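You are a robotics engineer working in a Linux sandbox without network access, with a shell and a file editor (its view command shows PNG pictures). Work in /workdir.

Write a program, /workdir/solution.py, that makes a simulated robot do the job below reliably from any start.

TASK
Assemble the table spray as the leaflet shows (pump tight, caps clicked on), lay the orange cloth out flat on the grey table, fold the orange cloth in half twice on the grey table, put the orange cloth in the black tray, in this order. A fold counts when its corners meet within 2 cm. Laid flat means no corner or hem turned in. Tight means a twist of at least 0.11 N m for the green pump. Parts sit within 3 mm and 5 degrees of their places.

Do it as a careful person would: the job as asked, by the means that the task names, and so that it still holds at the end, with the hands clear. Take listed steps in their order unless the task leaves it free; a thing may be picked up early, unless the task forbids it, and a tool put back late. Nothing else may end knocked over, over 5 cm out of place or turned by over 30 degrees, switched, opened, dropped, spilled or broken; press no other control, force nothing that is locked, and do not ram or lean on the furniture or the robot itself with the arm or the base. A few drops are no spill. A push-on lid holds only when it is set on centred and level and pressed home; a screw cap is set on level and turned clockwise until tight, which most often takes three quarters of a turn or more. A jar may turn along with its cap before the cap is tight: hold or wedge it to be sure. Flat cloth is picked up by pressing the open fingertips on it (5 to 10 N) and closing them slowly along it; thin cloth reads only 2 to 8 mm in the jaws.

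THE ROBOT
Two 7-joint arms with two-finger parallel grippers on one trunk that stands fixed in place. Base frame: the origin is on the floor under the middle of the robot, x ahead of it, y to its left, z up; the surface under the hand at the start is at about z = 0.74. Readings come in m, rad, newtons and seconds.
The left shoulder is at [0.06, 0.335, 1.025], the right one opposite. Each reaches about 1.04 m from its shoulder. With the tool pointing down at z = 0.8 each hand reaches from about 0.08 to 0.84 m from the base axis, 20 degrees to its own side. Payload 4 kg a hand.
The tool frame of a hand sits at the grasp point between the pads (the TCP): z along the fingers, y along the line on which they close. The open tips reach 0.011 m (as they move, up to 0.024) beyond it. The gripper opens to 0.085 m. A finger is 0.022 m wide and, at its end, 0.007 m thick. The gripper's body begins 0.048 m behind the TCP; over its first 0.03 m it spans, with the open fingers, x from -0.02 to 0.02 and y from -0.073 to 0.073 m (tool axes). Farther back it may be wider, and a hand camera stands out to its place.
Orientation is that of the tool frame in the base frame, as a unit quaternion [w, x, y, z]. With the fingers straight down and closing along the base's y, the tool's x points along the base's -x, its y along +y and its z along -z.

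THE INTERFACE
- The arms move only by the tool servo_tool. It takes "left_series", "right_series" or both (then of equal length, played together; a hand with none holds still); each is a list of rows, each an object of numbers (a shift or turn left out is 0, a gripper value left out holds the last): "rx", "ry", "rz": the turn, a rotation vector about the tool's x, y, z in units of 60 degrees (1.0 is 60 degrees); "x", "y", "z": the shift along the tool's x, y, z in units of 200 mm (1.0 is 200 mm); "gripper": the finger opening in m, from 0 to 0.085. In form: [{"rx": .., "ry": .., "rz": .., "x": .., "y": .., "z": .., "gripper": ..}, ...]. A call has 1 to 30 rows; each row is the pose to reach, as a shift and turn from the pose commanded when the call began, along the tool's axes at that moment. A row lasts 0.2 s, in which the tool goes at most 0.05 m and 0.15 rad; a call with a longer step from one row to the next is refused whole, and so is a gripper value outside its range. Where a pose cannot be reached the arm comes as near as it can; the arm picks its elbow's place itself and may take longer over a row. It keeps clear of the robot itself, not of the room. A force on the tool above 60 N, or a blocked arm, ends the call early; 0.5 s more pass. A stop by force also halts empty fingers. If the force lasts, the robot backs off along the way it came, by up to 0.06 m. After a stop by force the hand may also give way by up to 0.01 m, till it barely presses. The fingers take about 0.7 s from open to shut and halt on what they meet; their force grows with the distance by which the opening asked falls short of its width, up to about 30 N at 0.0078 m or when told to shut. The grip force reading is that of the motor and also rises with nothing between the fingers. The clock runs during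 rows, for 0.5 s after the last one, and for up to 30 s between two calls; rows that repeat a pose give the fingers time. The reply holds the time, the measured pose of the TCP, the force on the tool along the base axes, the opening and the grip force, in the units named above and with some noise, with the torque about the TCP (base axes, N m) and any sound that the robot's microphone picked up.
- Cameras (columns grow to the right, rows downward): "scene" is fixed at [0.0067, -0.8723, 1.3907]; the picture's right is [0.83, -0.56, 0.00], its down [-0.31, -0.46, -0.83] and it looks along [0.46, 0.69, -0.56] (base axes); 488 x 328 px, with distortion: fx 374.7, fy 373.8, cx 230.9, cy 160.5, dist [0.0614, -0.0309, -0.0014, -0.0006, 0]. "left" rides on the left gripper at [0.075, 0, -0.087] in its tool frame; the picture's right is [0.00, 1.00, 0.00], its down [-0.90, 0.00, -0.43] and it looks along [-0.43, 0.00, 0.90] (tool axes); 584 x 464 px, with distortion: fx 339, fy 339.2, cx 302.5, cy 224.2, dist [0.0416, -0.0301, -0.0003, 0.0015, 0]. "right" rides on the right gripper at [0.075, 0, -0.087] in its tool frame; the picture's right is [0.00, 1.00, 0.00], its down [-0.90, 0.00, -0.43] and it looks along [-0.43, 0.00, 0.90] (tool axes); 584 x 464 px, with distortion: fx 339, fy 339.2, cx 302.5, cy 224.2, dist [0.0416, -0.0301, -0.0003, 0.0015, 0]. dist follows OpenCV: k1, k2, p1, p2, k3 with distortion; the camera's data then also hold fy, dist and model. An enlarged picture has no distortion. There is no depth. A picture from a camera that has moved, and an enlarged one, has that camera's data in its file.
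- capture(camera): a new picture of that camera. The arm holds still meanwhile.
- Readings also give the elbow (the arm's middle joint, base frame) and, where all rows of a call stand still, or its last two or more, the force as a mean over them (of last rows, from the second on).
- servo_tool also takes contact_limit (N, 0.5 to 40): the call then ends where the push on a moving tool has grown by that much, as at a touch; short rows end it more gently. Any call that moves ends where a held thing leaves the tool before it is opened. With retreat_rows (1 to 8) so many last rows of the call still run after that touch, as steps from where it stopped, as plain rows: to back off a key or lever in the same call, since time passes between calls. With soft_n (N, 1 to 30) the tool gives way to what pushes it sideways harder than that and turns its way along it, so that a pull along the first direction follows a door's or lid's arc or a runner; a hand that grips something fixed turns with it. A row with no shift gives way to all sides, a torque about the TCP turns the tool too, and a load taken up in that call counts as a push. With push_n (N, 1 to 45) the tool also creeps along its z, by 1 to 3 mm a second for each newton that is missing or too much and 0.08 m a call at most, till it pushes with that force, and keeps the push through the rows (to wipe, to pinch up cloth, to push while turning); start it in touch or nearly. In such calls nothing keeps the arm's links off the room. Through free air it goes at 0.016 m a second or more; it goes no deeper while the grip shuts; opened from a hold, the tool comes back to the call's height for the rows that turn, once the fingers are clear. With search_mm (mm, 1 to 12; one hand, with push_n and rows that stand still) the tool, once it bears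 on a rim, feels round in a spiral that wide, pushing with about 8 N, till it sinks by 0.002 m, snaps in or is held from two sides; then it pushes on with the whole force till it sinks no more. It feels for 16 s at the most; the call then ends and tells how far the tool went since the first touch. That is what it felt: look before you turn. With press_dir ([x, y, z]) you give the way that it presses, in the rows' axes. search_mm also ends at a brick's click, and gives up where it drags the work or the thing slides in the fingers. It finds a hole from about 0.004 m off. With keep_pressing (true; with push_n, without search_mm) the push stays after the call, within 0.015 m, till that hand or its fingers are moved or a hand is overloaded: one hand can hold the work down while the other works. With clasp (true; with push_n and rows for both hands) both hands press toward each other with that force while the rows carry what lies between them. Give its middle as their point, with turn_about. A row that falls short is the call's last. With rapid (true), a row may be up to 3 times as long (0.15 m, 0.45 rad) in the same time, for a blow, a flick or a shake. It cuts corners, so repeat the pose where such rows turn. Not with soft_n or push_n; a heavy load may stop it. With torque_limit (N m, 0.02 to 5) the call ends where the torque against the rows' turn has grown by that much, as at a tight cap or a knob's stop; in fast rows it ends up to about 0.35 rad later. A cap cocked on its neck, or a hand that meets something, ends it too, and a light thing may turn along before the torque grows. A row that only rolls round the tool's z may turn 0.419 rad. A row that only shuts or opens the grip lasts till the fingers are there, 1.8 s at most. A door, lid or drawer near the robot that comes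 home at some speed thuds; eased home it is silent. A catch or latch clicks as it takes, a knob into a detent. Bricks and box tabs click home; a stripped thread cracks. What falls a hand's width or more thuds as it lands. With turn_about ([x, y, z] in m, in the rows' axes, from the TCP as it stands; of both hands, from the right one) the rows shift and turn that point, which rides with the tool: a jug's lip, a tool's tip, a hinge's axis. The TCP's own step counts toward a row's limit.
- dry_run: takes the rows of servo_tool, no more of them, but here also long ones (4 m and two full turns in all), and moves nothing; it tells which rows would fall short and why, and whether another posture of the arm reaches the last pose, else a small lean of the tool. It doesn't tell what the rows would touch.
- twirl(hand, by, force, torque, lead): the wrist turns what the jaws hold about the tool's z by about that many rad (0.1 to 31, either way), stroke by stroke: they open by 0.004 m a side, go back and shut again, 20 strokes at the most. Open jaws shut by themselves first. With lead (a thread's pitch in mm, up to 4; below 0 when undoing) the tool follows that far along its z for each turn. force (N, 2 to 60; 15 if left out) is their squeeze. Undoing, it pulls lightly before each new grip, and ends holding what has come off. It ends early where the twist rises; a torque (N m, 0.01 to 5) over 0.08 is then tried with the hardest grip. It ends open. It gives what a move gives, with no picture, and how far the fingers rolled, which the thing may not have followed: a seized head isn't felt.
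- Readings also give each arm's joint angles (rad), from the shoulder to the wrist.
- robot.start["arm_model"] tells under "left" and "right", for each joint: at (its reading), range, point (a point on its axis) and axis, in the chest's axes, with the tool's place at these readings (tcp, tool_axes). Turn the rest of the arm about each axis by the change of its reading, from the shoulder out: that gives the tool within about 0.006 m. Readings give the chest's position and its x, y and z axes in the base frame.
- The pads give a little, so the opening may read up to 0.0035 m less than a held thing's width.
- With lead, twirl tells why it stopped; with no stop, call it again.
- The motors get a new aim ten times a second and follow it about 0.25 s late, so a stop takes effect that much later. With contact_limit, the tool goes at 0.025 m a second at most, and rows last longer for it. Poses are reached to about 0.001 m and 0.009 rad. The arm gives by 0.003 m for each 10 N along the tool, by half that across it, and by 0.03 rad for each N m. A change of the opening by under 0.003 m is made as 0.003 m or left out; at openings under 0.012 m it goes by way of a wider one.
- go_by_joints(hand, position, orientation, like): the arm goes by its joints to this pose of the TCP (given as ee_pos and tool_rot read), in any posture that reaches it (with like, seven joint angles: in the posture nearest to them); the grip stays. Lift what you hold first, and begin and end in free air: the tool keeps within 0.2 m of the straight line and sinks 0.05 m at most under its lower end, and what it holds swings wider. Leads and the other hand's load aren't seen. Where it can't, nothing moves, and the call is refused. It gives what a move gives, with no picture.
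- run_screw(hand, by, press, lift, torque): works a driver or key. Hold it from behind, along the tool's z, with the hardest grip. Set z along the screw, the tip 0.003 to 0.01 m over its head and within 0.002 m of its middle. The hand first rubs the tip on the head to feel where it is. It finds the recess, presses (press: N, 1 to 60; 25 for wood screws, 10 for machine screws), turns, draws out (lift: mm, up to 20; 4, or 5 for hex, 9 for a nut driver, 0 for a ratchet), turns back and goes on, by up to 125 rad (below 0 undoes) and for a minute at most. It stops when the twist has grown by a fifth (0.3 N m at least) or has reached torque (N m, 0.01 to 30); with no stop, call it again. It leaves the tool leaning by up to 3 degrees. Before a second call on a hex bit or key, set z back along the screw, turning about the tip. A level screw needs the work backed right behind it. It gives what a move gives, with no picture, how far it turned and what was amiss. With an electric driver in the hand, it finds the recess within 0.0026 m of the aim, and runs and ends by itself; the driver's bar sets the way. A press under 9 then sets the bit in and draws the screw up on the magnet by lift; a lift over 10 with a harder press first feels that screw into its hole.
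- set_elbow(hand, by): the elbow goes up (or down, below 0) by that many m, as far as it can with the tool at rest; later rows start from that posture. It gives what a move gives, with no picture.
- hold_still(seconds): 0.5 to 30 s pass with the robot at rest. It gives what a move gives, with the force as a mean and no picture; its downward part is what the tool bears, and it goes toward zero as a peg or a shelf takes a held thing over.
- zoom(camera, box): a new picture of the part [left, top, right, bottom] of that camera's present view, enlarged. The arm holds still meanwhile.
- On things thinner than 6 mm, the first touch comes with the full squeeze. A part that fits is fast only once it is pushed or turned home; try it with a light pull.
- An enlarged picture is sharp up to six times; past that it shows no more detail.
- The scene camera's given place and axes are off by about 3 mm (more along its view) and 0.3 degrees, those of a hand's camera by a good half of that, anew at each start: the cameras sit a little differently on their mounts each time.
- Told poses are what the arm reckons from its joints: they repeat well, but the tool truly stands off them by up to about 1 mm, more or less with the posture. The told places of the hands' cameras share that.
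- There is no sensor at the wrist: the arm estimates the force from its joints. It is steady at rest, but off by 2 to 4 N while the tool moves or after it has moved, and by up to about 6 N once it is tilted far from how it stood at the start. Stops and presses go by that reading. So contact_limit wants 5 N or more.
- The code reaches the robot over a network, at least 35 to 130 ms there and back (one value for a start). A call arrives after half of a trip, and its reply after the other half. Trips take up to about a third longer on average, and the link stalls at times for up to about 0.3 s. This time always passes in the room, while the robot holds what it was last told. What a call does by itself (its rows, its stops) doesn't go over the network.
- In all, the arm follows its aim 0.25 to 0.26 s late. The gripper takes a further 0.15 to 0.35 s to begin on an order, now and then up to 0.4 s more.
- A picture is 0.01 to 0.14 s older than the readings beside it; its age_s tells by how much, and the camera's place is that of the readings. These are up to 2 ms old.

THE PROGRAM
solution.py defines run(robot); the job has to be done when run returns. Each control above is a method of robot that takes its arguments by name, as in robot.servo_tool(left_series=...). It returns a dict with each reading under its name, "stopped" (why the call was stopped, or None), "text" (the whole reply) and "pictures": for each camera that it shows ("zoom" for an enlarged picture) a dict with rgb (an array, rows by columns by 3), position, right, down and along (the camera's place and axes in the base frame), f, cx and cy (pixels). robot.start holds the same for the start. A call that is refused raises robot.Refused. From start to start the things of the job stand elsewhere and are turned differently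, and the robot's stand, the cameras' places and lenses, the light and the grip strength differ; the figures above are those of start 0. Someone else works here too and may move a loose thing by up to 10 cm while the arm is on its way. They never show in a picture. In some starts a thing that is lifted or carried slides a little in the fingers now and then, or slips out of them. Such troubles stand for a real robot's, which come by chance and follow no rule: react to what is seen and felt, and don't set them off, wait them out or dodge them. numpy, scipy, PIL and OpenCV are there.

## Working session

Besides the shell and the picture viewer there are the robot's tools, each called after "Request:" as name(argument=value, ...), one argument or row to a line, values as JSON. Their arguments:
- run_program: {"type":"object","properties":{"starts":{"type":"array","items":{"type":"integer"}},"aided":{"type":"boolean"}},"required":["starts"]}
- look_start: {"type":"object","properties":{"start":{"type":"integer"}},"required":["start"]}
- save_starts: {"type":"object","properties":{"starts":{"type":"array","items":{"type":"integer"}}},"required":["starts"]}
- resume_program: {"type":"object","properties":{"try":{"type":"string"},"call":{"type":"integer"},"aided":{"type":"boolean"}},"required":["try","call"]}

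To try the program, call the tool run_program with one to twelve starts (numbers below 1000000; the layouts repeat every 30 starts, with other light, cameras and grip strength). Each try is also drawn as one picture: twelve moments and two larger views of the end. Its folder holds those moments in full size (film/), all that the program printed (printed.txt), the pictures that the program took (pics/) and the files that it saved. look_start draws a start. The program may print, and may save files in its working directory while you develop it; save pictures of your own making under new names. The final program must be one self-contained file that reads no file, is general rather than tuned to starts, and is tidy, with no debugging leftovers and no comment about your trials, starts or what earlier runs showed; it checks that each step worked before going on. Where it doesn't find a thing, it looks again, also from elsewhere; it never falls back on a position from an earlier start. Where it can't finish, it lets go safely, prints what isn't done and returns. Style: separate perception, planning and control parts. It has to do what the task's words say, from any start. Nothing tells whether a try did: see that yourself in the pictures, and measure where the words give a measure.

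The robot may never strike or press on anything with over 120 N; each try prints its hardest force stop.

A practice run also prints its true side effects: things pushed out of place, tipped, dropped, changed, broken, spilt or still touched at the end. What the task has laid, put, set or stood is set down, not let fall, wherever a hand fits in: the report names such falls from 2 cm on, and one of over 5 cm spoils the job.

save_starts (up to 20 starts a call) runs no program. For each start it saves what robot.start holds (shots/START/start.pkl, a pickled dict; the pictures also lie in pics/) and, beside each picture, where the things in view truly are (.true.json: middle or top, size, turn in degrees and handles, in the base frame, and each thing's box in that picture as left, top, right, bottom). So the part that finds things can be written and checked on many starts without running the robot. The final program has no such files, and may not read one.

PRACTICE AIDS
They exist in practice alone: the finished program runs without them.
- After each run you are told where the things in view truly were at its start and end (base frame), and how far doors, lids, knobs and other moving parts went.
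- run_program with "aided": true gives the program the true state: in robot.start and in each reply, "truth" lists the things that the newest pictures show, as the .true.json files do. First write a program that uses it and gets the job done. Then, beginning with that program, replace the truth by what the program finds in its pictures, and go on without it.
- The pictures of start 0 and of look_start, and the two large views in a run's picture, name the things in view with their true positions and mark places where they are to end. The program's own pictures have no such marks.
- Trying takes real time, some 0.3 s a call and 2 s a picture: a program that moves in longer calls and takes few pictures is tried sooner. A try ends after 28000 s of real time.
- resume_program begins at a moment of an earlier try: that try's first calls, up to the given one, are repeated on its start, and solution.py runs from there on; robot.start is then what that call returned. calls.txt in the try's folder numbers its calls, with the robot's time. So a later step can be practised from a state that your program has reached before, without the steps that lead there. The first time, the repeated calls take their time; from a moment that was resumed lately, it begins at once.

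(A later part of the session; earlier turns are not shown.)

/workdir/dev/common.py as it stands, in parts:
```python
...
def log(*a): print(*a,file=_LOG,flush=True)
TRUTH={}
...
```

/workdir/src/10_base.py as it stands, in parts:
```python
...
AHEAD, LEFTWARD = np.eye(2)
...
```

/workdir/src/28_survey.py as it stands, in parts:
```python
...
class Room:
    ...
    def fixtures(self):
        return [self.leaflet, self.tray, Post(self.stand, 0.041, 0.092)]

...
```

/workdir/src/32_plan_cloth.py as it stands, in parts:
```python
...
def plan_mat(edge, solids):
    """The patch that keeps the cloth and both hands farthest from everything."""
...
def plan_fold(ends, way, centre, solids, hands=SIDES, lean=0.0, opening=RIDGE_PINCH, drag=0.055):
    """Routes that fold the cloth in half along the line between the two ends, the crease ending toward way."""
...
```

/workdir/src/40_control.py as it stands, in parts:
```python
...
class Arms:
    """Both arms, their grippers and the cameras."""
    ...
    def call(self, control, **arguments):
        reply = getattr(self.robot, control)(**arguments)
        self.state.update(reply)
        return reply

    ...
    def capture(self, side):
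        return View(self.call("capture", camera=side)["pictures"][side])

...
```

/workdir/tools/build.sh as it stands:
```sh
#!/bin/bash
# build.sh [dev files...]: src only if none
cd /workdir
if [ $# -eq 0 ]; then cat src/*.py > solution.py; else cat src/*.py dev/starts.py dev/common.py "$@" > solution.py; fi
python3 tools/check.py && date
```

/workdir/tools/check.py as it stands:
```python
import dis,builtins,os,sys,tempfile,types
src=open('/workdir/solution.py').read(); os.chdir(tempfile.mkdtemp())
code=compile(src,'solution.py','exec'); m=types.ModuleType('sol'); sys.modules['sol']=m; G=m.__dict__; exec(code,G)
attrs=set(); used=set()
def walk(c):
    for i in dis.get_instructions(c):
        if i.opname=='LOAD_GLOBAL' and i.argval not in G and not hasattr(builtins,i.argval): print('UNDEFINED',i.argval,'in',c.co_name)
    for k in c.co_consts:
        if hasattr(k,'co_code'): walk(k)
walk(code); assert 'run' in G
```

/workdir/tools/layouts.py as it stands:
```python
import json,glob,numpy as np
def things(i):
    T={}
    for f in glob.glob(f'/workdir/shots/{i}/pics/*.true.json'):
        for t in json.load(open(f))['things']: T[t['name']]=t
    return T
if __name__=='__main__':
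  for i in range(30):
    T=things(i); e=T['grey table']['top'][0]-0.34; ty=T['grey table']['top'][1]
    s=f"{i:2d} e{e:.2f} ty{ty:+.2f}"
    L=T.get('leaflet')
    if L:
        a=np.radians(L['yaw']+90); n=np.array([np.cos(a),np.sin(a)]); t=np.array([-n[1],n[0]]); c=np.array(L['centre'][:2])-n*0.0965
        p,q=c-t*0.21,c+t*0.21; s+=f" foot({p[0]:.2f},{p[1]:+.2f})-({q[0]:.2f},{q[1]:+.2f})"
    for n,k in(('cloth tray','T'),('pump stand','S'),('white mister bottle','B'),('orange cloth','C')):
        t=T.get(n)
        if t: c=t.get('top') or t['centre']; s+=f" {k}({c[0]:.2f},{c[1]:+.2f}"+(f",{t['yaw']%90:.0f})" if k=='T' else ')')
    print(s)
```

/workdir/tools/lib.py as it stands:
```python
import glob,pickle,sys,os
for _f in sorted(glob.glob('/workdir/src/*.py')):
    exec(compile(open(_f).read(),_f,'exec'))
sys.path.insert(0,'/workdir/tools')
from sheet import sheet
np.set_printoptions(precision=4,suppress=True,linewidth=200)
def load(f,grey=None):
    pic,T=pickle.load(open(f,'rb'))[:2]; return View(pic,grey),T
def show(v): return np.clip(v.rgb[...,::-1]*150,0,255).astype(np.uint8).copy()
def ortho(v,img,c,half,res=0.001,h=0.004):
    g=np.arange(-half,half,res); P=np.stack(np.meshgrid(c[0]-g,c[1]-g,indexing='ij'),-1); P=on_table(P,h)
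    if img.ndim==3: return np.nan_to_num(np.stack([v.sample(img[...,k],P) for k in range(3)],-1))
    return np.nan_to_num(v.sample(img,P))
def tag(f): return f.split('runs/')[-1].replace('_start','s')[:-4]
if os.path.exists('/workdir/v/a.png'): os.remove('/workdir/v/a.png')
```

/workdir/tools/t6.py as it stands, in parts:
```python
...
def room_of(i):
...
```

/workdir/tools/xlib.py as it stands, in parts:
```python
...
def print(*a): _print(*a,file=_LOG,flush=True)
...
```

Request:
resume_program(
  try="020_start37",
  call=86,
  aided=true,
)

```text
start 37: the program ran to its end; ended at 235 s after 30 calls; force stops 0; side effects: mister bottle is still touched; mister pump is still touched; picture: runs/021_start37/film.png
truly, at the start (base frame, m): white mister bottle middle [0.444, 0.197, 0.803], turned 16.0 degrees; yellow neck ring middle [0.485, 0.47, 0.744], turned 68.0 degrees; green pump middle [0.585, 0.415, 0.809], turned -91.0 degrees; spray button middle [0.543, 0.313, 0.748], turned 119.0 degrees; blue cover middle [0.345, 0.45, 0.756], turned -150.0 degrees; orange cloth middle [0.458, 0.057, 0.755], its own corners [[0.57, 0.086, 0.75], [0.507, -0.013, 0.741], [0.461, 0.007, 0.784], [0.329, 0.145, 0.752]], 38% lying open; grey table top [0.58, 0.09, 0.74], turned -90.0 degrees; cloth tray top [0.413, -0.227, 0.744], turned -103.0 degrees; pump stand middle [0.585, 0.415, 0.786], turned -91.0 degrees; black tray middle [0.413, -0.227, 0.755], turned -103.0 degrees
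truly, at the end (base frame, m): white mister bottle middle [0.449, 0.277, 0.804], turned 16.0 degrees; yellow neck ring middle [0.449, 0.278, 0.848], turned 24.0 degrees; green pump middle [0.449, 0.277, 0.829], turned -136.0 degrees; spray button middle [0.543, 0.313, 0.748], turned 119.0 degrees; blue cover middle [0.345, 0.45, 0.756], turned -150.0 degrees; orange cloth middle [0.458, 0.057, 0.755], its own corners [[0.57, 0.086, 0.75], [0.507, -0.013, 0.741], [0.461, 0.007, 0.784], [0.329, 0.145, 0.752]], 38% lying open; grey table top [0.58, 0.09, 0.74], turned -90.0 degrees; cloth tray top [0.413, -0.227, 0.744], turned -103.0 degrees; pump stand middle [0.585, 0.415, 0.786], turned -91.0 degrees; leaflet middle [0.731, 0.135, 0.873], turned -75.0 degrees
```

```bash
cd /workdir; grep -v '^  \[' runs/021*/log.txt
```

```text
33.936009548752594 [-0.06, -0.09, -0.01] [0.07, 0.13, 0.37]
T -1 yaw 36.6 [-0.01, -0.01, -0.15] [0.08, 0.08, 0.6] -129.0 17.0 None
T -1 yaw 39.6 [-0.12, -0.01, -0.16] [0.07, 0.07, 0.58] -126.0 16.0 None
T -1 yaw 42.8 [-0.12, -0.01, -0.19] [0.07, 0.05, 0.55] -123.0 16.0 None
T -1 yaw 46.1 [-0.2, -0.06, -0.22] [0.06, 0.06, 0.51] -120.0 16.0 None
T 1 yaw 43.4 [-0.34, -0.14, -0.05] [0.01, 0.12, 0.13] -122.0 16.0 None
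T 1 yaw 40.4 [-0.16, -0.04, 0.05] [0.02, 0.1, 0.11] -125.0 16.0 None
T 1 yaw 37.4 [-0.24, -0.01, 0.13] [0.02, 0.09, 0.08] -128.0 16.0 None
T 1 yaw 34.4 [-0.21, -0.16, 0.14] [0.04, 0.09, 0.08] -131.0 16.0 None
T 1 yaw 31.5 [-0.21, 0.04, 0.08] [0.02, 0.1, 0.08] -134.0 16.0 None
T 1 yaw 29.0 [-0.25, -0.28, 0.32] [-0.03, 0.1, -0.18] -136.0 15.0 None
T 1 yaw 26.1 [0.06, -0.13, 0.43] [0.01, 0.08, -0.15] -136.0 15.0 None
T 1 yaw 23.0 [-0.18, 0.23, 0.33] [0.02, 0.12, -0.06] -136.0 15.0 None
T 1 yaw 19.8 [-0.16, 0.13, 0.29] [0.02, 0.1, -0.05] -136.0 15.0 None
T 1 yaw 17.0 [-0.14, -0.11, 0.29] [0.0, 0.07, 0.04] -136.0 15.0 None
T 1 yaw 13.7 [-0.3, -0.4, 0.31] [-0.01, 0.18, 0.08] -136.0 16.0 None
T 1 yaw 10.9 [-0.01, -0.11, 0.19] [0.01, 0.17, 0.09] -136.0 16.0 None
T 1 yaw 7.8 [0.1, 0.12, 0.22] [0.01, 0.16, 0.12] -136.0 16.0 None
T 1 yaw 4.7 [-0.27, 0.09, 0.18] [0.04, 0.14, 0.11] -136.0 16.0 None
T 1 yaw 1.5 [-0.07, -0.25, 0.17] [0.05, 0.17, 0.19] -136.0 16.0 None
T 1 yaw -1.1 [-0.23, -0.02, 0.48] [0.0, 0.0, -0.13] -136.0 15.0 None
T 1 yaw -4.2 [-0.25, 0.09, 0.53] [0.01, -0.1, -0.16] -136.0 15.0 None
T 1 yaw -6.9 [-0.12, 0.02, 0.47] [0.03, -0.03, -0.05] -136.0 15.0 None
T 1 yaw -10.1 [-0.21, 0.06, 0.37] [-0.07, 0.05, -0.11] -136.0 15.0 None
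T 1 yaw -13.0 [0.05, 0.02, 0.29] [-0.04, 0.13, -0.1] -136.0 15.0 None
T 1 yaw -16.2 [-0.13, -0.07, 0.39] [-0.06, 0.17, -0.07] -136.0 15.0 None
T 1 yaw -19.3 [-0.01, -0.3, 0.32] [0.0, 0.19, 0.12] -136.0 15.0 None
T 1 yaw -22.3 [-0.26, -0.3, 0.33] [0.0, 0.19, 0.13] -136.0 15.0 None
T 1 yaw -25.4 [-0.19, -0.13, 0.23] [-0.01, 0.17, 0.19] -136.0 16.0 None
```

```bash
cd /workdir && cat > dev/tq.py <<'E'
def run(robot):
    arms=Arms(robot)
    for t in (0.12,0.17,0.22,0.28,0.35,0.6):
        r=arms.call('twirl',hand='left',by=1.5,force=15.,torque=t,lead=3.); arms.capture('right')
        log('T',t,r['time_s'],r['stopped'],r.get('fingers rolled'),r.get('strokes'),TRUTH['green pump']['yaw'],TRUTH['white mister bottle']['yaw'],r.get('heard'))
    log(TRUTH['green pump'])
E
tools/build.sh dev/tq.py >/dev/null
```

```text
(no output)
```

Request:
resume_program(
  try="020_start37",
  call=86,
  aided=true,
)

```text
start 37: the program ran to its end; ended at 275 s after 12 calls; force stops 0; side effects: mister bottle is still touched; picture: runs/022_start37/film.png
truly, at the start (base frame, m): white mister bottle middle [0.444, 0.197, 0.803], turned 16.0 degrees; yellow neck ring middle [0.485, 0.47, 0.744], turned 68.0 degrees; green pump middle [0.585, 0.415, 0.809], turned -91.0 degrees; spray button middle [0.543, 0.313, 0.748], turned 119.0 degrees; blue cover middle [0.345, 0.45, 0.756], turned -150.0 degrees; orange cloth middle [0.458, 0.057, 0.755], its own corners [[0.57, 0.086, 0.75], [0.507, -0.013, 0.741], [0.461, 0.007, 0.784], [0.329, 0.145, 0.752]], 38% lying open; grey table top [0.58, 0.09, 0.74], turned -90.0 degrees; cloth tray top [0.413, -0.227, 0.744], turned -103.0 degrees; pump stand middle [0.585, 0.415, 0.786], turned -91.0 degrees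; black tray middle [0.413, -0.227, 0.755], turned -103.0 degrees
truly, at the end (base frame, m): white mister bottle middle [0.449, 0.277, 0.804], turned 16.0 degrees; yellow neck ring middle [0.449, 0.278, 0.848], turned 25.0 degrees; green pump middle [0.449, 0.277, 0.829], turned -135.0 degrees; blue cover middle [0.345, 0.45, 0.756], turned -150.0 degrees; orange cloth middle [0.458, 0.057, 0.755], its own corners [[0.57, 0.086, 0.75], [0.507, -0.013, 0.741], [0.461, 0.007, 0.784], [0.329, 0.145, 0.752]], 38% lying open; grey table top [0.58, 0.09, 0.74], turned -90.0 degrees; cloth tray top [0.413, -0.227, 0.744], turned -103.0 degrees; pump stand middle [0.585, 0.415, 0.786], turned -91.0 degrees; leaflet middle [0.731, 0.135, 0.873], turned -75.0 degrees
```

```bash
cd /workdir; grep -v '^  \[' runs/022*/log.txt
```

```text
T 0.12 209.8 the twist at the wrist rose to the torque asked for 0.035 2 -132.0 16.0 None
T 0.17 221.5 the twist at the wrist rose to the torque asked for 0.035 2 -135.0 16.0 None
T 0.22 233.4 the twist at the wrist rose to the torque asked for 0.035 2 -133.0 16.0 None
T 0.28 245.2 the twist at the wrist rose to the torque asked for 0.035 2 -134.0 16.0 None
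T 0.35 258.1 the twist at the wrist rose to the torque asked for 0.297 2 -133.0 16.0 None
T 0.6 274.7 None 1.501 2 -135.0 16.0 None
{'name': 'green pump', 'centre': [0.449, 0.277, 0.829], 'size': [0.029, 0.029, 0.118], 'yaw': -135.0, 'tilt': 0, 'foot_top_z': [0.77, 0.888]}
```

```bash
cd /workdir && grep -n "def lift_fold" -A42 dev/clothlib.py | cut -c1-260; python3 - <<'E'
import glob,pickle,numpy as np
for d in sorted(glob.glob('runs/01[34]_start*')):
    for f in sorted(glob.glob(d+'/*fold*.pkl')):
        if 'hang' in f or 'tip' in f: continue
        T=pickle.load(open(f,'rb'))[1]; C=np.array(T['orange cloth']['own_corners'])
        o=np.argsort(C[:,2]) if 'fold2' in f else np.lexsort((C[:,2],np.round(C[:,1]*5-C[:,1].mean()*5)))
        C=C[o]; print(f[5:-4],np.round((C-[*C[:,:2].mean(0),0.74])*1000).astype(int).tolist())
E
```

```text
123:def lift_fold(arms,ends,u,half,goal,w=0.04,tilt=0,side=0.014,one=False,f=7,hend=0.008):
124-    """ends: both ends of the fold line; u: stroke direction; half: length of each half; goal: where the crease is to lie"""
125-    S=true_solids(); mid=(ends[0]+ends[1])/2; t=unit(ends[1]-ends[0]); n=left_of(t); n=n if n@u>0 else -n
126-    span=norm(ends[1]-ends[0])-2*side; wing=half-w/2; turn=nearest_turn(bearing(u)-bearing(n),0); t2=heading(bearing(t)+turn)
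127-    def route(k,yaw):
128-        a=mid+t*k*span/2; e=goal+t2*k*(span/2); L=-t*k*tilt; L2=-t2*k*tilt; s=e-u*(wing+0.03)
129-        def Q(p,h): return tip(p,h,yaw+turn,L2,0)
130-        return [tip(a,0,yaw,L,w),tip(a,0.03,yaw,L,0),tip(a,half+0.015,yaw,L,0),Q(s,half+0.015),Q(s,half-0.004),Q(s+u*0.035,wing-0.012),Q(e-u*0.012,hend+0.008),Q(e,hend)]
131-    opts=[]; yaws=(bearing(n)+90,bearing(n)-90)
132-    if one:
133-        for y in yaws: r=route(0,y); opts.append((fitness('right',r,w,S),{'right':r}))
134-    else:
135-      for k in (1,-1):
136-        for a in yaws:
137-            for b in yaws:
138-                rt={'left':route(k,a),'right':route(-k,b)}; opts.append((min(fitness('left',rt['left'],w,S),fitness('right',rt['right'],w,S),pair_gap(rt,w)),rt))
139-    sc,rt=best(opts); log('foldplan',sc); H=list(rt)
140-    pinch_all(arms,{s:rt[s][0] for s in H},f,w); cl('pinched')
141-    arms.move_all({s:rt[s][1:5] for s in H},speed=0.014,rest=2); cl('hang')
142-    arms.move_all({s:rt[s][5:] for s in H},speed=0.011); cl('down')
143-    arms.stand(H,[0.03]); arms.move_all({s:[arms.pose(s).shifted(-0.03*arms.pose(s).axes[:,2]),arms.pose(s).shifted(-0.03*arms.pose(s).axes[:,2]).raised(0.06)] for s in H},speed=0.015)
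144-def two_lift_folds(arms,C,one=False):
145-    c=C.mean(0); o=np.argsort(C[:,0]); near=sorted(o[:2],key=lambda i:C[i,1]); far=sorted(o[2:],key=lambda i:C[i,1])
146-    x,y=np.eye(2)
147-    lift_fold(arms,(C[near]+C[far])/2,x,0.148,c+x*0.03)
148-    C=overhead(arms,c-x*0.04,'fold1',0.38)[:,:2]; log('ERR1',np.round((C[far]-C[near])*1000).tolist())
149-    A=[(C[near[k]]+C[far[k]])/2 for k in (0,1)]; yy=unit(A[1]-A[0]); xx=-left_of(yy); m=(A[0]+A[1])/2
150-    lift_fold(arms,[m,m+xx*0.14],y,0.148,m+xx*0.07+y*0.04,w=0.045,tilt=0 if one else 12,side=0.016,one=one,hend=0.012)
151-    C=overhead(arms,m+xx*0.07-y*0.03,'fold2',0.3)[:,:2]; log('ERR2',np.round((C[[far[0],far[1],near[1]]]-C[near[0]])*1000).tolist()); spread('fold2')
152-    return C
153-
154-def survey_shots(arms):
155-    for k,y in enumerate((0.12,0.24)):
156-        arms.move_all({s:[Pose(np.array([0.42,y*g,1.08]),0.,np.array([30.,0]))] for s,g in zip(SIDES,(1,-1))})
157-        for s in SIDES: snap(arms,s,f'far{k}{s}')
158-    for k,(x,y) in enumerate(((0.56,0.30),(0.42,0.16))):
159-        arms.move_all({s:[Pose(np.zeros(3),180.,np.array([20.,0])).placing(CAMERA_AT,at([x,y*g],0.44))] for s,g in zip(SIDES,(1,-1))})
160-        for s in SIDES: snap(arms,s,f'top{k}{s}')
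013_start5/014_fold1 [[1, -150, 1], [-1, -146, 8], [2, 146, 2], [-3, 151, 3]]
013_start5/026_fold2 [[9, -4, 1], [-3, 8, 4], [-4, -4, 5], [-3, -1, 12]]
014_start12/077_fold1 [[4, -153, 3], [-3, -145, 4], [-12, 144, 1], [12, 153, 4]]
014_start12/088_fold2 [[7, 10, 1], [-1, -6, 6], [2, -8, 9], [-9, 4, 9]]
014_start13/076_fold1 [[7, -144, 9], [7, -152, 14], [-5, 154, 1], [-8, 143, 8]]
014_start13/087_fold2 [[-5, 154, 1], [-8, 143, 8], [7, -144, 9], [7, -152, 14]]
014_start15/060_fold1 [[1, -148, 6], [-4, -150, 8], [5, 150, 1], [-3, 148, 1]]
014_start15/071_fold2 [[5, 150, 1], [-3, 148, 1], [1, -148, 6], [-4, -150, 8]]
014_start17/094_fold1 [[-1, -153, 3], [-7, -146, 12], [2, 147, 1], [5, 152, 5]]
014_start17/105_fold2 [[-12, 22, 2], [0, -5, 4], [1, -8, 6], [11, -8, 16]]
014_start20/059_fold1 [[1, -151, 1], [-3, -146, 14], [1, 147, 2], [0, 149, 7]]
014_start20/070_fold2 [[-1, -5, 1], [-6, 14, 1], [5, -6, 3], [4, -3, 18]]
014_start7/080_fold1 [[4, -150, 1], [-1, -148, 10], [1, 149, 1], [-4, 150, 3]]
014_start7/091_fold2 [[1, 149, 1], [4, -150, 1], [-4, 150, 3], [-1, -148, 10]]
```

```bash
cd /workdir && cat > tools/t9.py <<'E'
__name__='x'
exec(open('/workdir/tools/t6.py').read())
X,Y=AHEAD,LEFTWARD
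for i in range(30):
    room=room_of(i)
    if room is None: continue
    S=room.fixtures(); mat=plan_mat(room.edge,S); c=mat.centre
    f=lambda ends,way,cen,**k: '%+3.0f'%(1000*plan_fold(np.array(ends),way,cen,S,**k)[0])
    s=f"{i:2d} c{c} f1x {f([c-Y*.147,c+Y*.147],X,c)} {f([c-Y*.147,c+Y*.147],-X,c)} f1y {f([c-X*.147,c+X*.147],Y,c)} {f([c-X*.147,c+X*.147],-Y,c)}"
    ex,ey=[c-X*.074,c+X*.074],[c-Y*.074,c+Y*.074]
    s+=f" | P {f(ex,Y,c)} {f(ex,-Y,c)} lean {f(ex,Y,c,lean=40)} {f(ex,-Y,c,lean=40)} | Q {f(ey,X,c)} lean {f(ey,X,c,lean=40)} {f(ey,-X,c,lean=40)} {f(ey,-X,c+X*0.06,lean=40)} | R {f(ex,-X,c+X*0.06,lean=40)}"
    print(s)
E
python3 tools/t9.py
```

```text
 0 c[ 0.4075 -0.12  ] f1x +13 +13 f1y -16 +23 | P -12 +22 lean -12 -39 | Q +17 lean +17 -96 -89 | R -89
 1 c[0.4825 0.015 ] f1x +30 +30 f1y  -4  -7 | P  -4  -7 lean -11 -29 | Q +25 lean -12  -7 +22 | R -13
 2 c[ 0.4375 -0.015 ] f1x +17 +17 f1y +10 +19 | P +10 +21 lean  +3 +21 | Q +22 lean +17 -42  +2 | R -13
 3 c[0.4075 0.015 ] f1x +30 +30 f1y +30 +21 | P +25 +24 lean +22 +22 | Q +25 lean +22 -80 -16 | R -16
 4 c[0.4825 0.06  ] f1x +30 +30 f1y  +0 -13 | P -10 -13 lean -13 -49 | Q +25 lean -24 -41  +4 | R -13
 5 c[0.4075 0.165 ] f1x +30 +30 f1y +12 -33 | P +16 -28 lean -82 -28 | Q +25 lean  -7 -97 -112 | R -112
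 6 c[0.4375 0.045 ] f1x +14 +11 f1y +19  +7 | P +19  +7 lean -11 -17 | Q +15 lean  -7 -57 -20 | R -20
 7 c[0.4225 0.09  ] f1x +30 +30 f1y +26  -3 | P +25  +1 lean -26  +1 | Q +25 lean -13 -103 -62 | R -62
 8 c[ 0.5325 -0.135 ] f1x +30  +9 f1y -51 -29 | P -46 -28 lean -46 -99 | Q +25 lean -100 -41 -42 | R -42
 9 c[0.4075 0.06  ] f1x +27 +27 f1y +13  -0 | P +24 +12 lean +16  -4 | Q +25 lean -37 -85 -52 | R -52
10 c[0.4375 0.    ] f1x +30 +30 f1y +12 +12 | P +13 +13 lean +13 +13 | Q +25 lean +22 -46 +14 | R -13
11 c[0.4375 0.12  ] f1x +30 +30 f1y +12 -13 | P +12  -9 lean -49  -9 | Q +25 lean  -8 -90 -66 | R -66
12 c[0.5325 0.15  ] f1x +30  +2 f1y -31 -54 | P -30 -49 lean -112 -49 | Q +25 lean -106 -46 -49 | R -75
13 c[0.4075 0.045 ] f1x +30 +30 f1y +30 +16 | P +25 +18 lean +17  +4 | Q +25 lean  -5 -71 -40 | R -40
14 c[0.4525 0.195 ] f1x +30 +30 f1y  -3 -34 | P  -2 -29 lean -124 -29 | Q +25 lean -58 -134 -75 | R -75
15 c[0.4375 0.075 ] f1x +30 +30 f1y +19  +3 | P +19  +3 lean  -6 -18 | Q +25 lean +12 -82 -41 | R -41
16 c[0.4375 0.135 ] f1x +22 +22 f1y +10 -19 | P +10 -14 lean -63 -14 | Q +25 lean -15 -91 -73 | R -73
17 c[0.5775 0.    ] f1x +11 +14 f1y -45 -45 | P -45 -45 lean -92 -92 | Q  +1 lean -96 +16 -33 | R -33
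18 c[ 0.4375 -0.09  ] f1x +30 +30 f1y  -1 +20 | P  +2 +20 lean  +1 -24 | Q +25 lean  +5 -94 -50 | R -50
20 c[ 0.5425 -0.03  ] f1x +22 +23 f1y -37 -25 | P -35 -26 lean -83 -48 | Q +18 lean -71 +22 -10 | R -17
21 c[0.5475 0.075 ] f1x +30 +23 f1y -32 -48 | P -28 -44 lean -52 -87 | Q +25 lean -90  -1 -30 | R -44
22 c[0.4975 0.105 ] f1x +30 +30 f1y  -9 -25 | P -10 -25 lean -57 -31 | Q +25 lean -55 -59  -6 | R -22
23 c[0.4075 0.06  ] f1x +30 +23 f1y +13  -0 | P +25 +12 lean +10  -5 | Q +25 lean -45 -85 -52 | R -52
24 c[0.4375 0.09  ] f1x +30 +30 f1y +20  -1 | P +20  +2 lean -24  +1 | Q +25 lean  +5 -94 -50 | R -50
25 c[ 0.5825 -0.015 ] f1x +30 +13 f1y -50 -49 | P -50 -47 lean -105 -88 | Q +25 lean -105 +13 -42 | R -42
26 c[ 0.4825 -0.12  ] f1x +30 +30 f1y -21  -5 | P -20  -6 lean -20 -65 | Q +25 lean -48 -79 -26 | R -26
27 c[ 0.4075 -0.075 ] f1x +30 +30 f1y  +3 +26 | P  +6 +25 lean  +6  +4 | Q +25 lean  +9 -98 -62 | R -62
28 c[ 0.5825 -0.03  ] f1x  +8  +8 f1y -55 -57 | P -54 -55 lean -113 -80 | Q +11 lean -109  +8 -46 | R -46
29 c[ 0.4975 -0.03  ] f1x  +3  +3 f1y -15  -8 | P -15  -9 lean -49 -13 | Q  +4 lean -28  -9  +4 | R -13
```

```bash
cd /workdir && wc -l src/*.py dev/*.py && cat src/10_base.py src/12_solids.py src/20_view.py
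```

```text
   115 src/10_base.py
    44 src/12_solids.py
    79 src/20_view.py
   109 src/22_cloth.py
    93 src/24_room.py
   111 src/26_parts.py
    34 src/28_survey.py
   107 src/30_planning.py
   228 src/32_plan_cloth.py
   107 src/34_plan_spray.py
   133 src/40_control.py
    54 src/41_survey.py
    92 src/42_cloth_work.py
   237 src/43_assembly.py
    14 dev/asm1.py
    42 dev/cloth1.py
    21 dev/cloth2.py
   110 dev/cloth3.py
    26 dev/cloth4.py
    28 dev/cloth5.py
   160 dev/clothlib.py
    31 dev/common.py
     5 dev/fold1.py
    15 dev/pinch1.py
    14 dev/rec.py
     1 dev/starts.py
    26 dev/surv1.py
     6 dev/tq.py
    30 dev/tray1.py
  2072 total
import math
from dataclasses import dataclass, field, replace

import cv2
import numpy as np
from scipy import ndimage
from scipy.optimize import least_squares
from scipy.spatial.transform import Rotation

# ======================================================================================
# Geometry (base frame, metres; angles in degrees)
# ======================================================================================

TABLE_Z = 0.74
SIDES = ("left", "right")
SHOULDER = {"left": np.array([0.06, 0.335, 1.025]), "right": np.array([0.06, -0.335, 1.025])}
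WRIST_TO_TCP = 0.31
CAMERA_AT = np.array([0.075, 0.0, -0.087])
FINGERS_DOWN = np.diag([-1.0, 1.0, -1.0])
UP = np.array([0.0, 0.0, 1.0])
AHEAD, LEFTWARD = np.eye(2)


class Trouble(Exception):
    """A step did not work and cannot be mended."""


def norm(v):
    return float(np.linalg.norm(v))


def unit(v):
    return np.asarray(v, float) / max(norm(v), 1e-12)


def heading(angle):
    return np.array([math.cos(math.radians(angle)), math.sin(math.radians(angle))])


def bearing(v):
    return math.degrees(math.atan2(v[1], v[0]))


def left_of(v):
    return np.array([-v[1], v[0]])


def nearest_turn(angle, near):
    """The angle, give or take full turns, that lies closest to near."""
    return near + (angle - near + 180.0) % 360.0 - 180.0


def at(xy, height):
    """The point so high above the table."""
    return np.array([xy[0], xy[1], TABLE_Z + height])


def tip_reach(opening):
    """How far the fingertips stand out beyond the TCP: they swing on links."""
    return math.sqrt(0.05715 ** 2 - (opening / 2 - 0.0052) ** 2) - 0.0322


def lean_matrix(lean):
    return Rotation.from_rotvec(np.radians([lean[1], -lean[0], 0.0])).as_matrix()


@dataclass(frozen=True)
class Pose:
    """A tool pose. At yaw 0 the hand's camera is on the robot's side. The fingers point
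    away from straight down by the level vector lean."""
    p: np.ndarray
    yaw: float
    lean: np.ndarray = field(default_factory=lambda: np.zeros(2))

    @classmethod
    def from_reading(cls, position, quaternion):
        w, x, y, z = quaternion
        axes = Rotation.from_quat([x, y, z, w]).as_matrix()
        lean = unit(axes[:2, 2]) * math.degrees(math.atan2(norm(axes[:2, 2]), -axes[2, 2]))
        return cls(np.array(position, float), bearing(-(lean_matrix(lean).T @ axes)[:, 0]), lean)

    @property
    def axes(self):
        return lean_matrix(self.lean) @ Rotation.from_euler("z", self.yaw, degrees=True).as_matrix() @ FINGERS_DOWN

    @property
    def wrist(self):
        return self.p - WRIST_TO_TCP * self.axes[:, 2]

    def shifted(self, by):
        return replace(self, p=self.p + by)

    def raised(self, by):
        return self.shifted(UP * by)

    def at_z(self, z):
        return self.raised(z - self.p[2])

    def placing(self, local, point):
        """This attitude, moved so that the tool-frame point local lies at point."""
        return replace(self, p=np.asarray(point, float) - self.axes @ local)

    def toward(self, other, share):
        return Pose(self.p + (other.p - self.p) * share, self.yaw + (other.yaw - self.yaw) * share,
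                    self.lean + (other.lean - self.lean) * share)


def neutral_yaw(side, pose):
    """The yaw at which the last joint is in the middle of its range."""
    return bearing(pose.wrist - SHOULDER[side]) + 180.0


def wrist_roll(side, pose):
    return nearest_turn(pose.yaw - neutral_yaw(side, pose), 0.0)

@dataclass(frozen=True)
class Post:
    """An upright cylinder that stands on the table."""
    xy: np.ndarray
    radius: float
    height: float

    def distance(self, points):
        out = np.linalg.norm(points[:, :2] - self.xy, axis=1) - self.radius
        over = points[:, 2] - TABLE_Z - self.height
        return np.where((out > 0) & (over > 0), np.hypot(out, over), np.maximum(out, over))


@dataclass(frozen=True)
class Block:
    """A box that stands on the table; its side toward -angle leans back by slope for each unit of height."""
    xy: np.ndarray
    angle: float
    half: tuple
    height: float
    slope: float = 0.0

    def distance(self, points):
        along = (points[:, :2] - self.xy) @ heading(self.angle)
        across = (points[:, :2] - self.xy) @ heading(self.angle + 90)
        rise = points[:, 2] - TABLE_Z
        front = (self.slope * rise - along - self.half[0]) / math.hypot(1.0, self.slope)
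        gaps = np.array([np.maximum(front, along - self.half[0]), np.abs(across) - self.half[1]])
        level = np.where((gaps > 0).all(axis=0), np.hypot(*gaps), gaps.max(axis=0))
        return np.maximum(level, rise - self.height)


@dataclass(frozen=True)
class Heap:
    """Something low with a convex outline (anticlockwise)."""
    hull: np.ndarray
    height: float

    def distance(self, points):
        outward = np.array([-left_of(unit(edge)) for edge in np.roll(self.hull, -1, axis=0) - self.hull])
        out = ((points[:, None, :2] - self.hull) * outward).sum(axis=2).max(axis=1)
        return np.maximum(out, points[:, 2] - TABLE_Z - self.height)



# ======================================================================================
# Perception: pictures
# ======================================================================================


class View:
    """One picture with its camera; colours are balanced so that the table is a neutral grey of about 1."""

    def __init__(self, picture, grey=None):
        self.origin = np.array(picture["position"], float)
        self.axes = np.array([picture["right"], picture["down"], picture["along"]], float)
        self.matrix = np.array([[picture["f"], 0, picture["cx"]], [0, picture.get("fy", picture["f"]), picture["cy"]],
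                                [0, 0, 1.0]])
        self.lens = np.zeros(5) if picture.get("dist") is None else np.array(picture["dist"], float)
        rgb = np.asarray(picture["rgb"], np.float32)
        self.clear = self._beside_fingers(*rgb.shape[:2])
        self.grey = self._table_grey(rgb) if grey is None else grey
        self.rgb = rgb / self.grey

    def _beside_fingers(self, rows, columns):
        """The pixels that open fingers leave free."""
        x = (np.arange(columns) - self.matrix[0, 2]) / self.matrix[0, 0]
        y = (np.arange(rows) - self.matrix[1, 2])[:, None] / self.matrix[1, 1]
        return (y < 0.12) | ((np.abs(x) < 0.31) & (y < 0.6))

    def _table_grey(self, rgb):
        pixels = cv2.blur(rgb, (5, 5))[::4, ::4][self.clear[::4, ::4]]
        pixels = pixels[np.ptp(pixels, axis=1) < 0.3 * pixels.max(axis=1)]
        level = pixels.mean(axis=1)
        return np.median(pixels[level >= np.median(level)], axis=0).astype(np.float32)

    def project(self, points):
        local = (np.atleast_2d(points) - self.origin) @ self.axes.T
        x, y = (np.clip(local[:, k] / np.maximum(local[:, 2], 1e-3), -1.6, 1.6) for k in (0, 1))
        k1, k2, p1, p2, k3 = self.lens
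        square = np.minimum(x * x + y * y, 1.5)
        swell = 1 + square * (k1 + square * (k2 + square * k3))
        bent = np.c_[x * swell + 2 * p1 * x * y + p2 * (square + 2 * x * x),
                     y * swell + p1 * (square + 2 * y * y) + 2 * p2 * x * y]
        return bent * np.diag(self.matrix)[:2] + self.matrix[:2, 2]

    def rays(self, pixels):
        flat = cv2.undistortPoints(np.array(pixels, float).reshape(-1, 1, 2), self.matrix, self.lens).reshape(-1, 2)
        rays = np.c_[flat, np.ones(len(flat))] @ self.axes
        return rays / np.linalg.norm(rays, axis=1, keepdims=True)

    def on_level(self, pixels, height):
        """Where the pixels' rays meet the level so high above the table."""
        rays = self.rays(pixels)
        return self.origin[:2] + rays[:, :2] * (TABLE_Z + height - self.origin[2]) / np.minimum(rays[:, 2:], -1e-3)

    def sample(self, image, points):
        """The image's values at points (any shape by 3); NaN where they are out of sight."""
        pixels = self.project(points.reshape(-1, 3))[:, ::-1].T
        seen = ndimage.map_coordinates(self.clear.astype(np.uint8), pixels, order=0) > 0
        values = ndimage.map_coordinates(image.astype(np.float32), pixels, order=1, mode="nearest")
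        return np.where(seen, values, np.nan).reshape(points.shape[:-1])

    def box_round(self, points, margin=6):
        pixels = self.project(points)
        low, high = pixels.min(axis=0) - margin, pixels.max(axis=0) + margin
        size = np.array(self.rgb.shape[1::-1]) - 1
        return [int(value) for value in (*np.clip(low, 0, size - 20), *np.clip(high, 20, size))]

    def colours(self, blur=1.0):
        """Masks of the colours that the job's things have."""
        red, green, blue = np.moveaxis(cv2.GaussianBlur(self.rgb, (0, 0), blur), 2, 0) + 0.01
        masks = {"orange": (blue < 0.42 * red) & (green < 0.70 * red) & (red > 0.15),
                 "yellow": (blue < 0.5 * green) & (green > 0.76 * red) & (green < 1.1 * red) & (red > 0.3),
                 "green": (red < 0.68 * green) & (blue < 0.85 * green) & (green > 0.15),
                 "blue": (red < 0.62 * blue) & (green < 0.8 * blue) & (blue > 0.25)}
        return {name: mask & self.clear for name, mask in masks.items()}


def on_table(xy, height=0.0):
    """Points (any shape by 2) lifted to a level."""
    xy = np.asarray(xy, float)
    return np.concatenate([xy, np.full((*xy.shape[:-1], 1), TABLE_Z + height)], axis=-1)
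```

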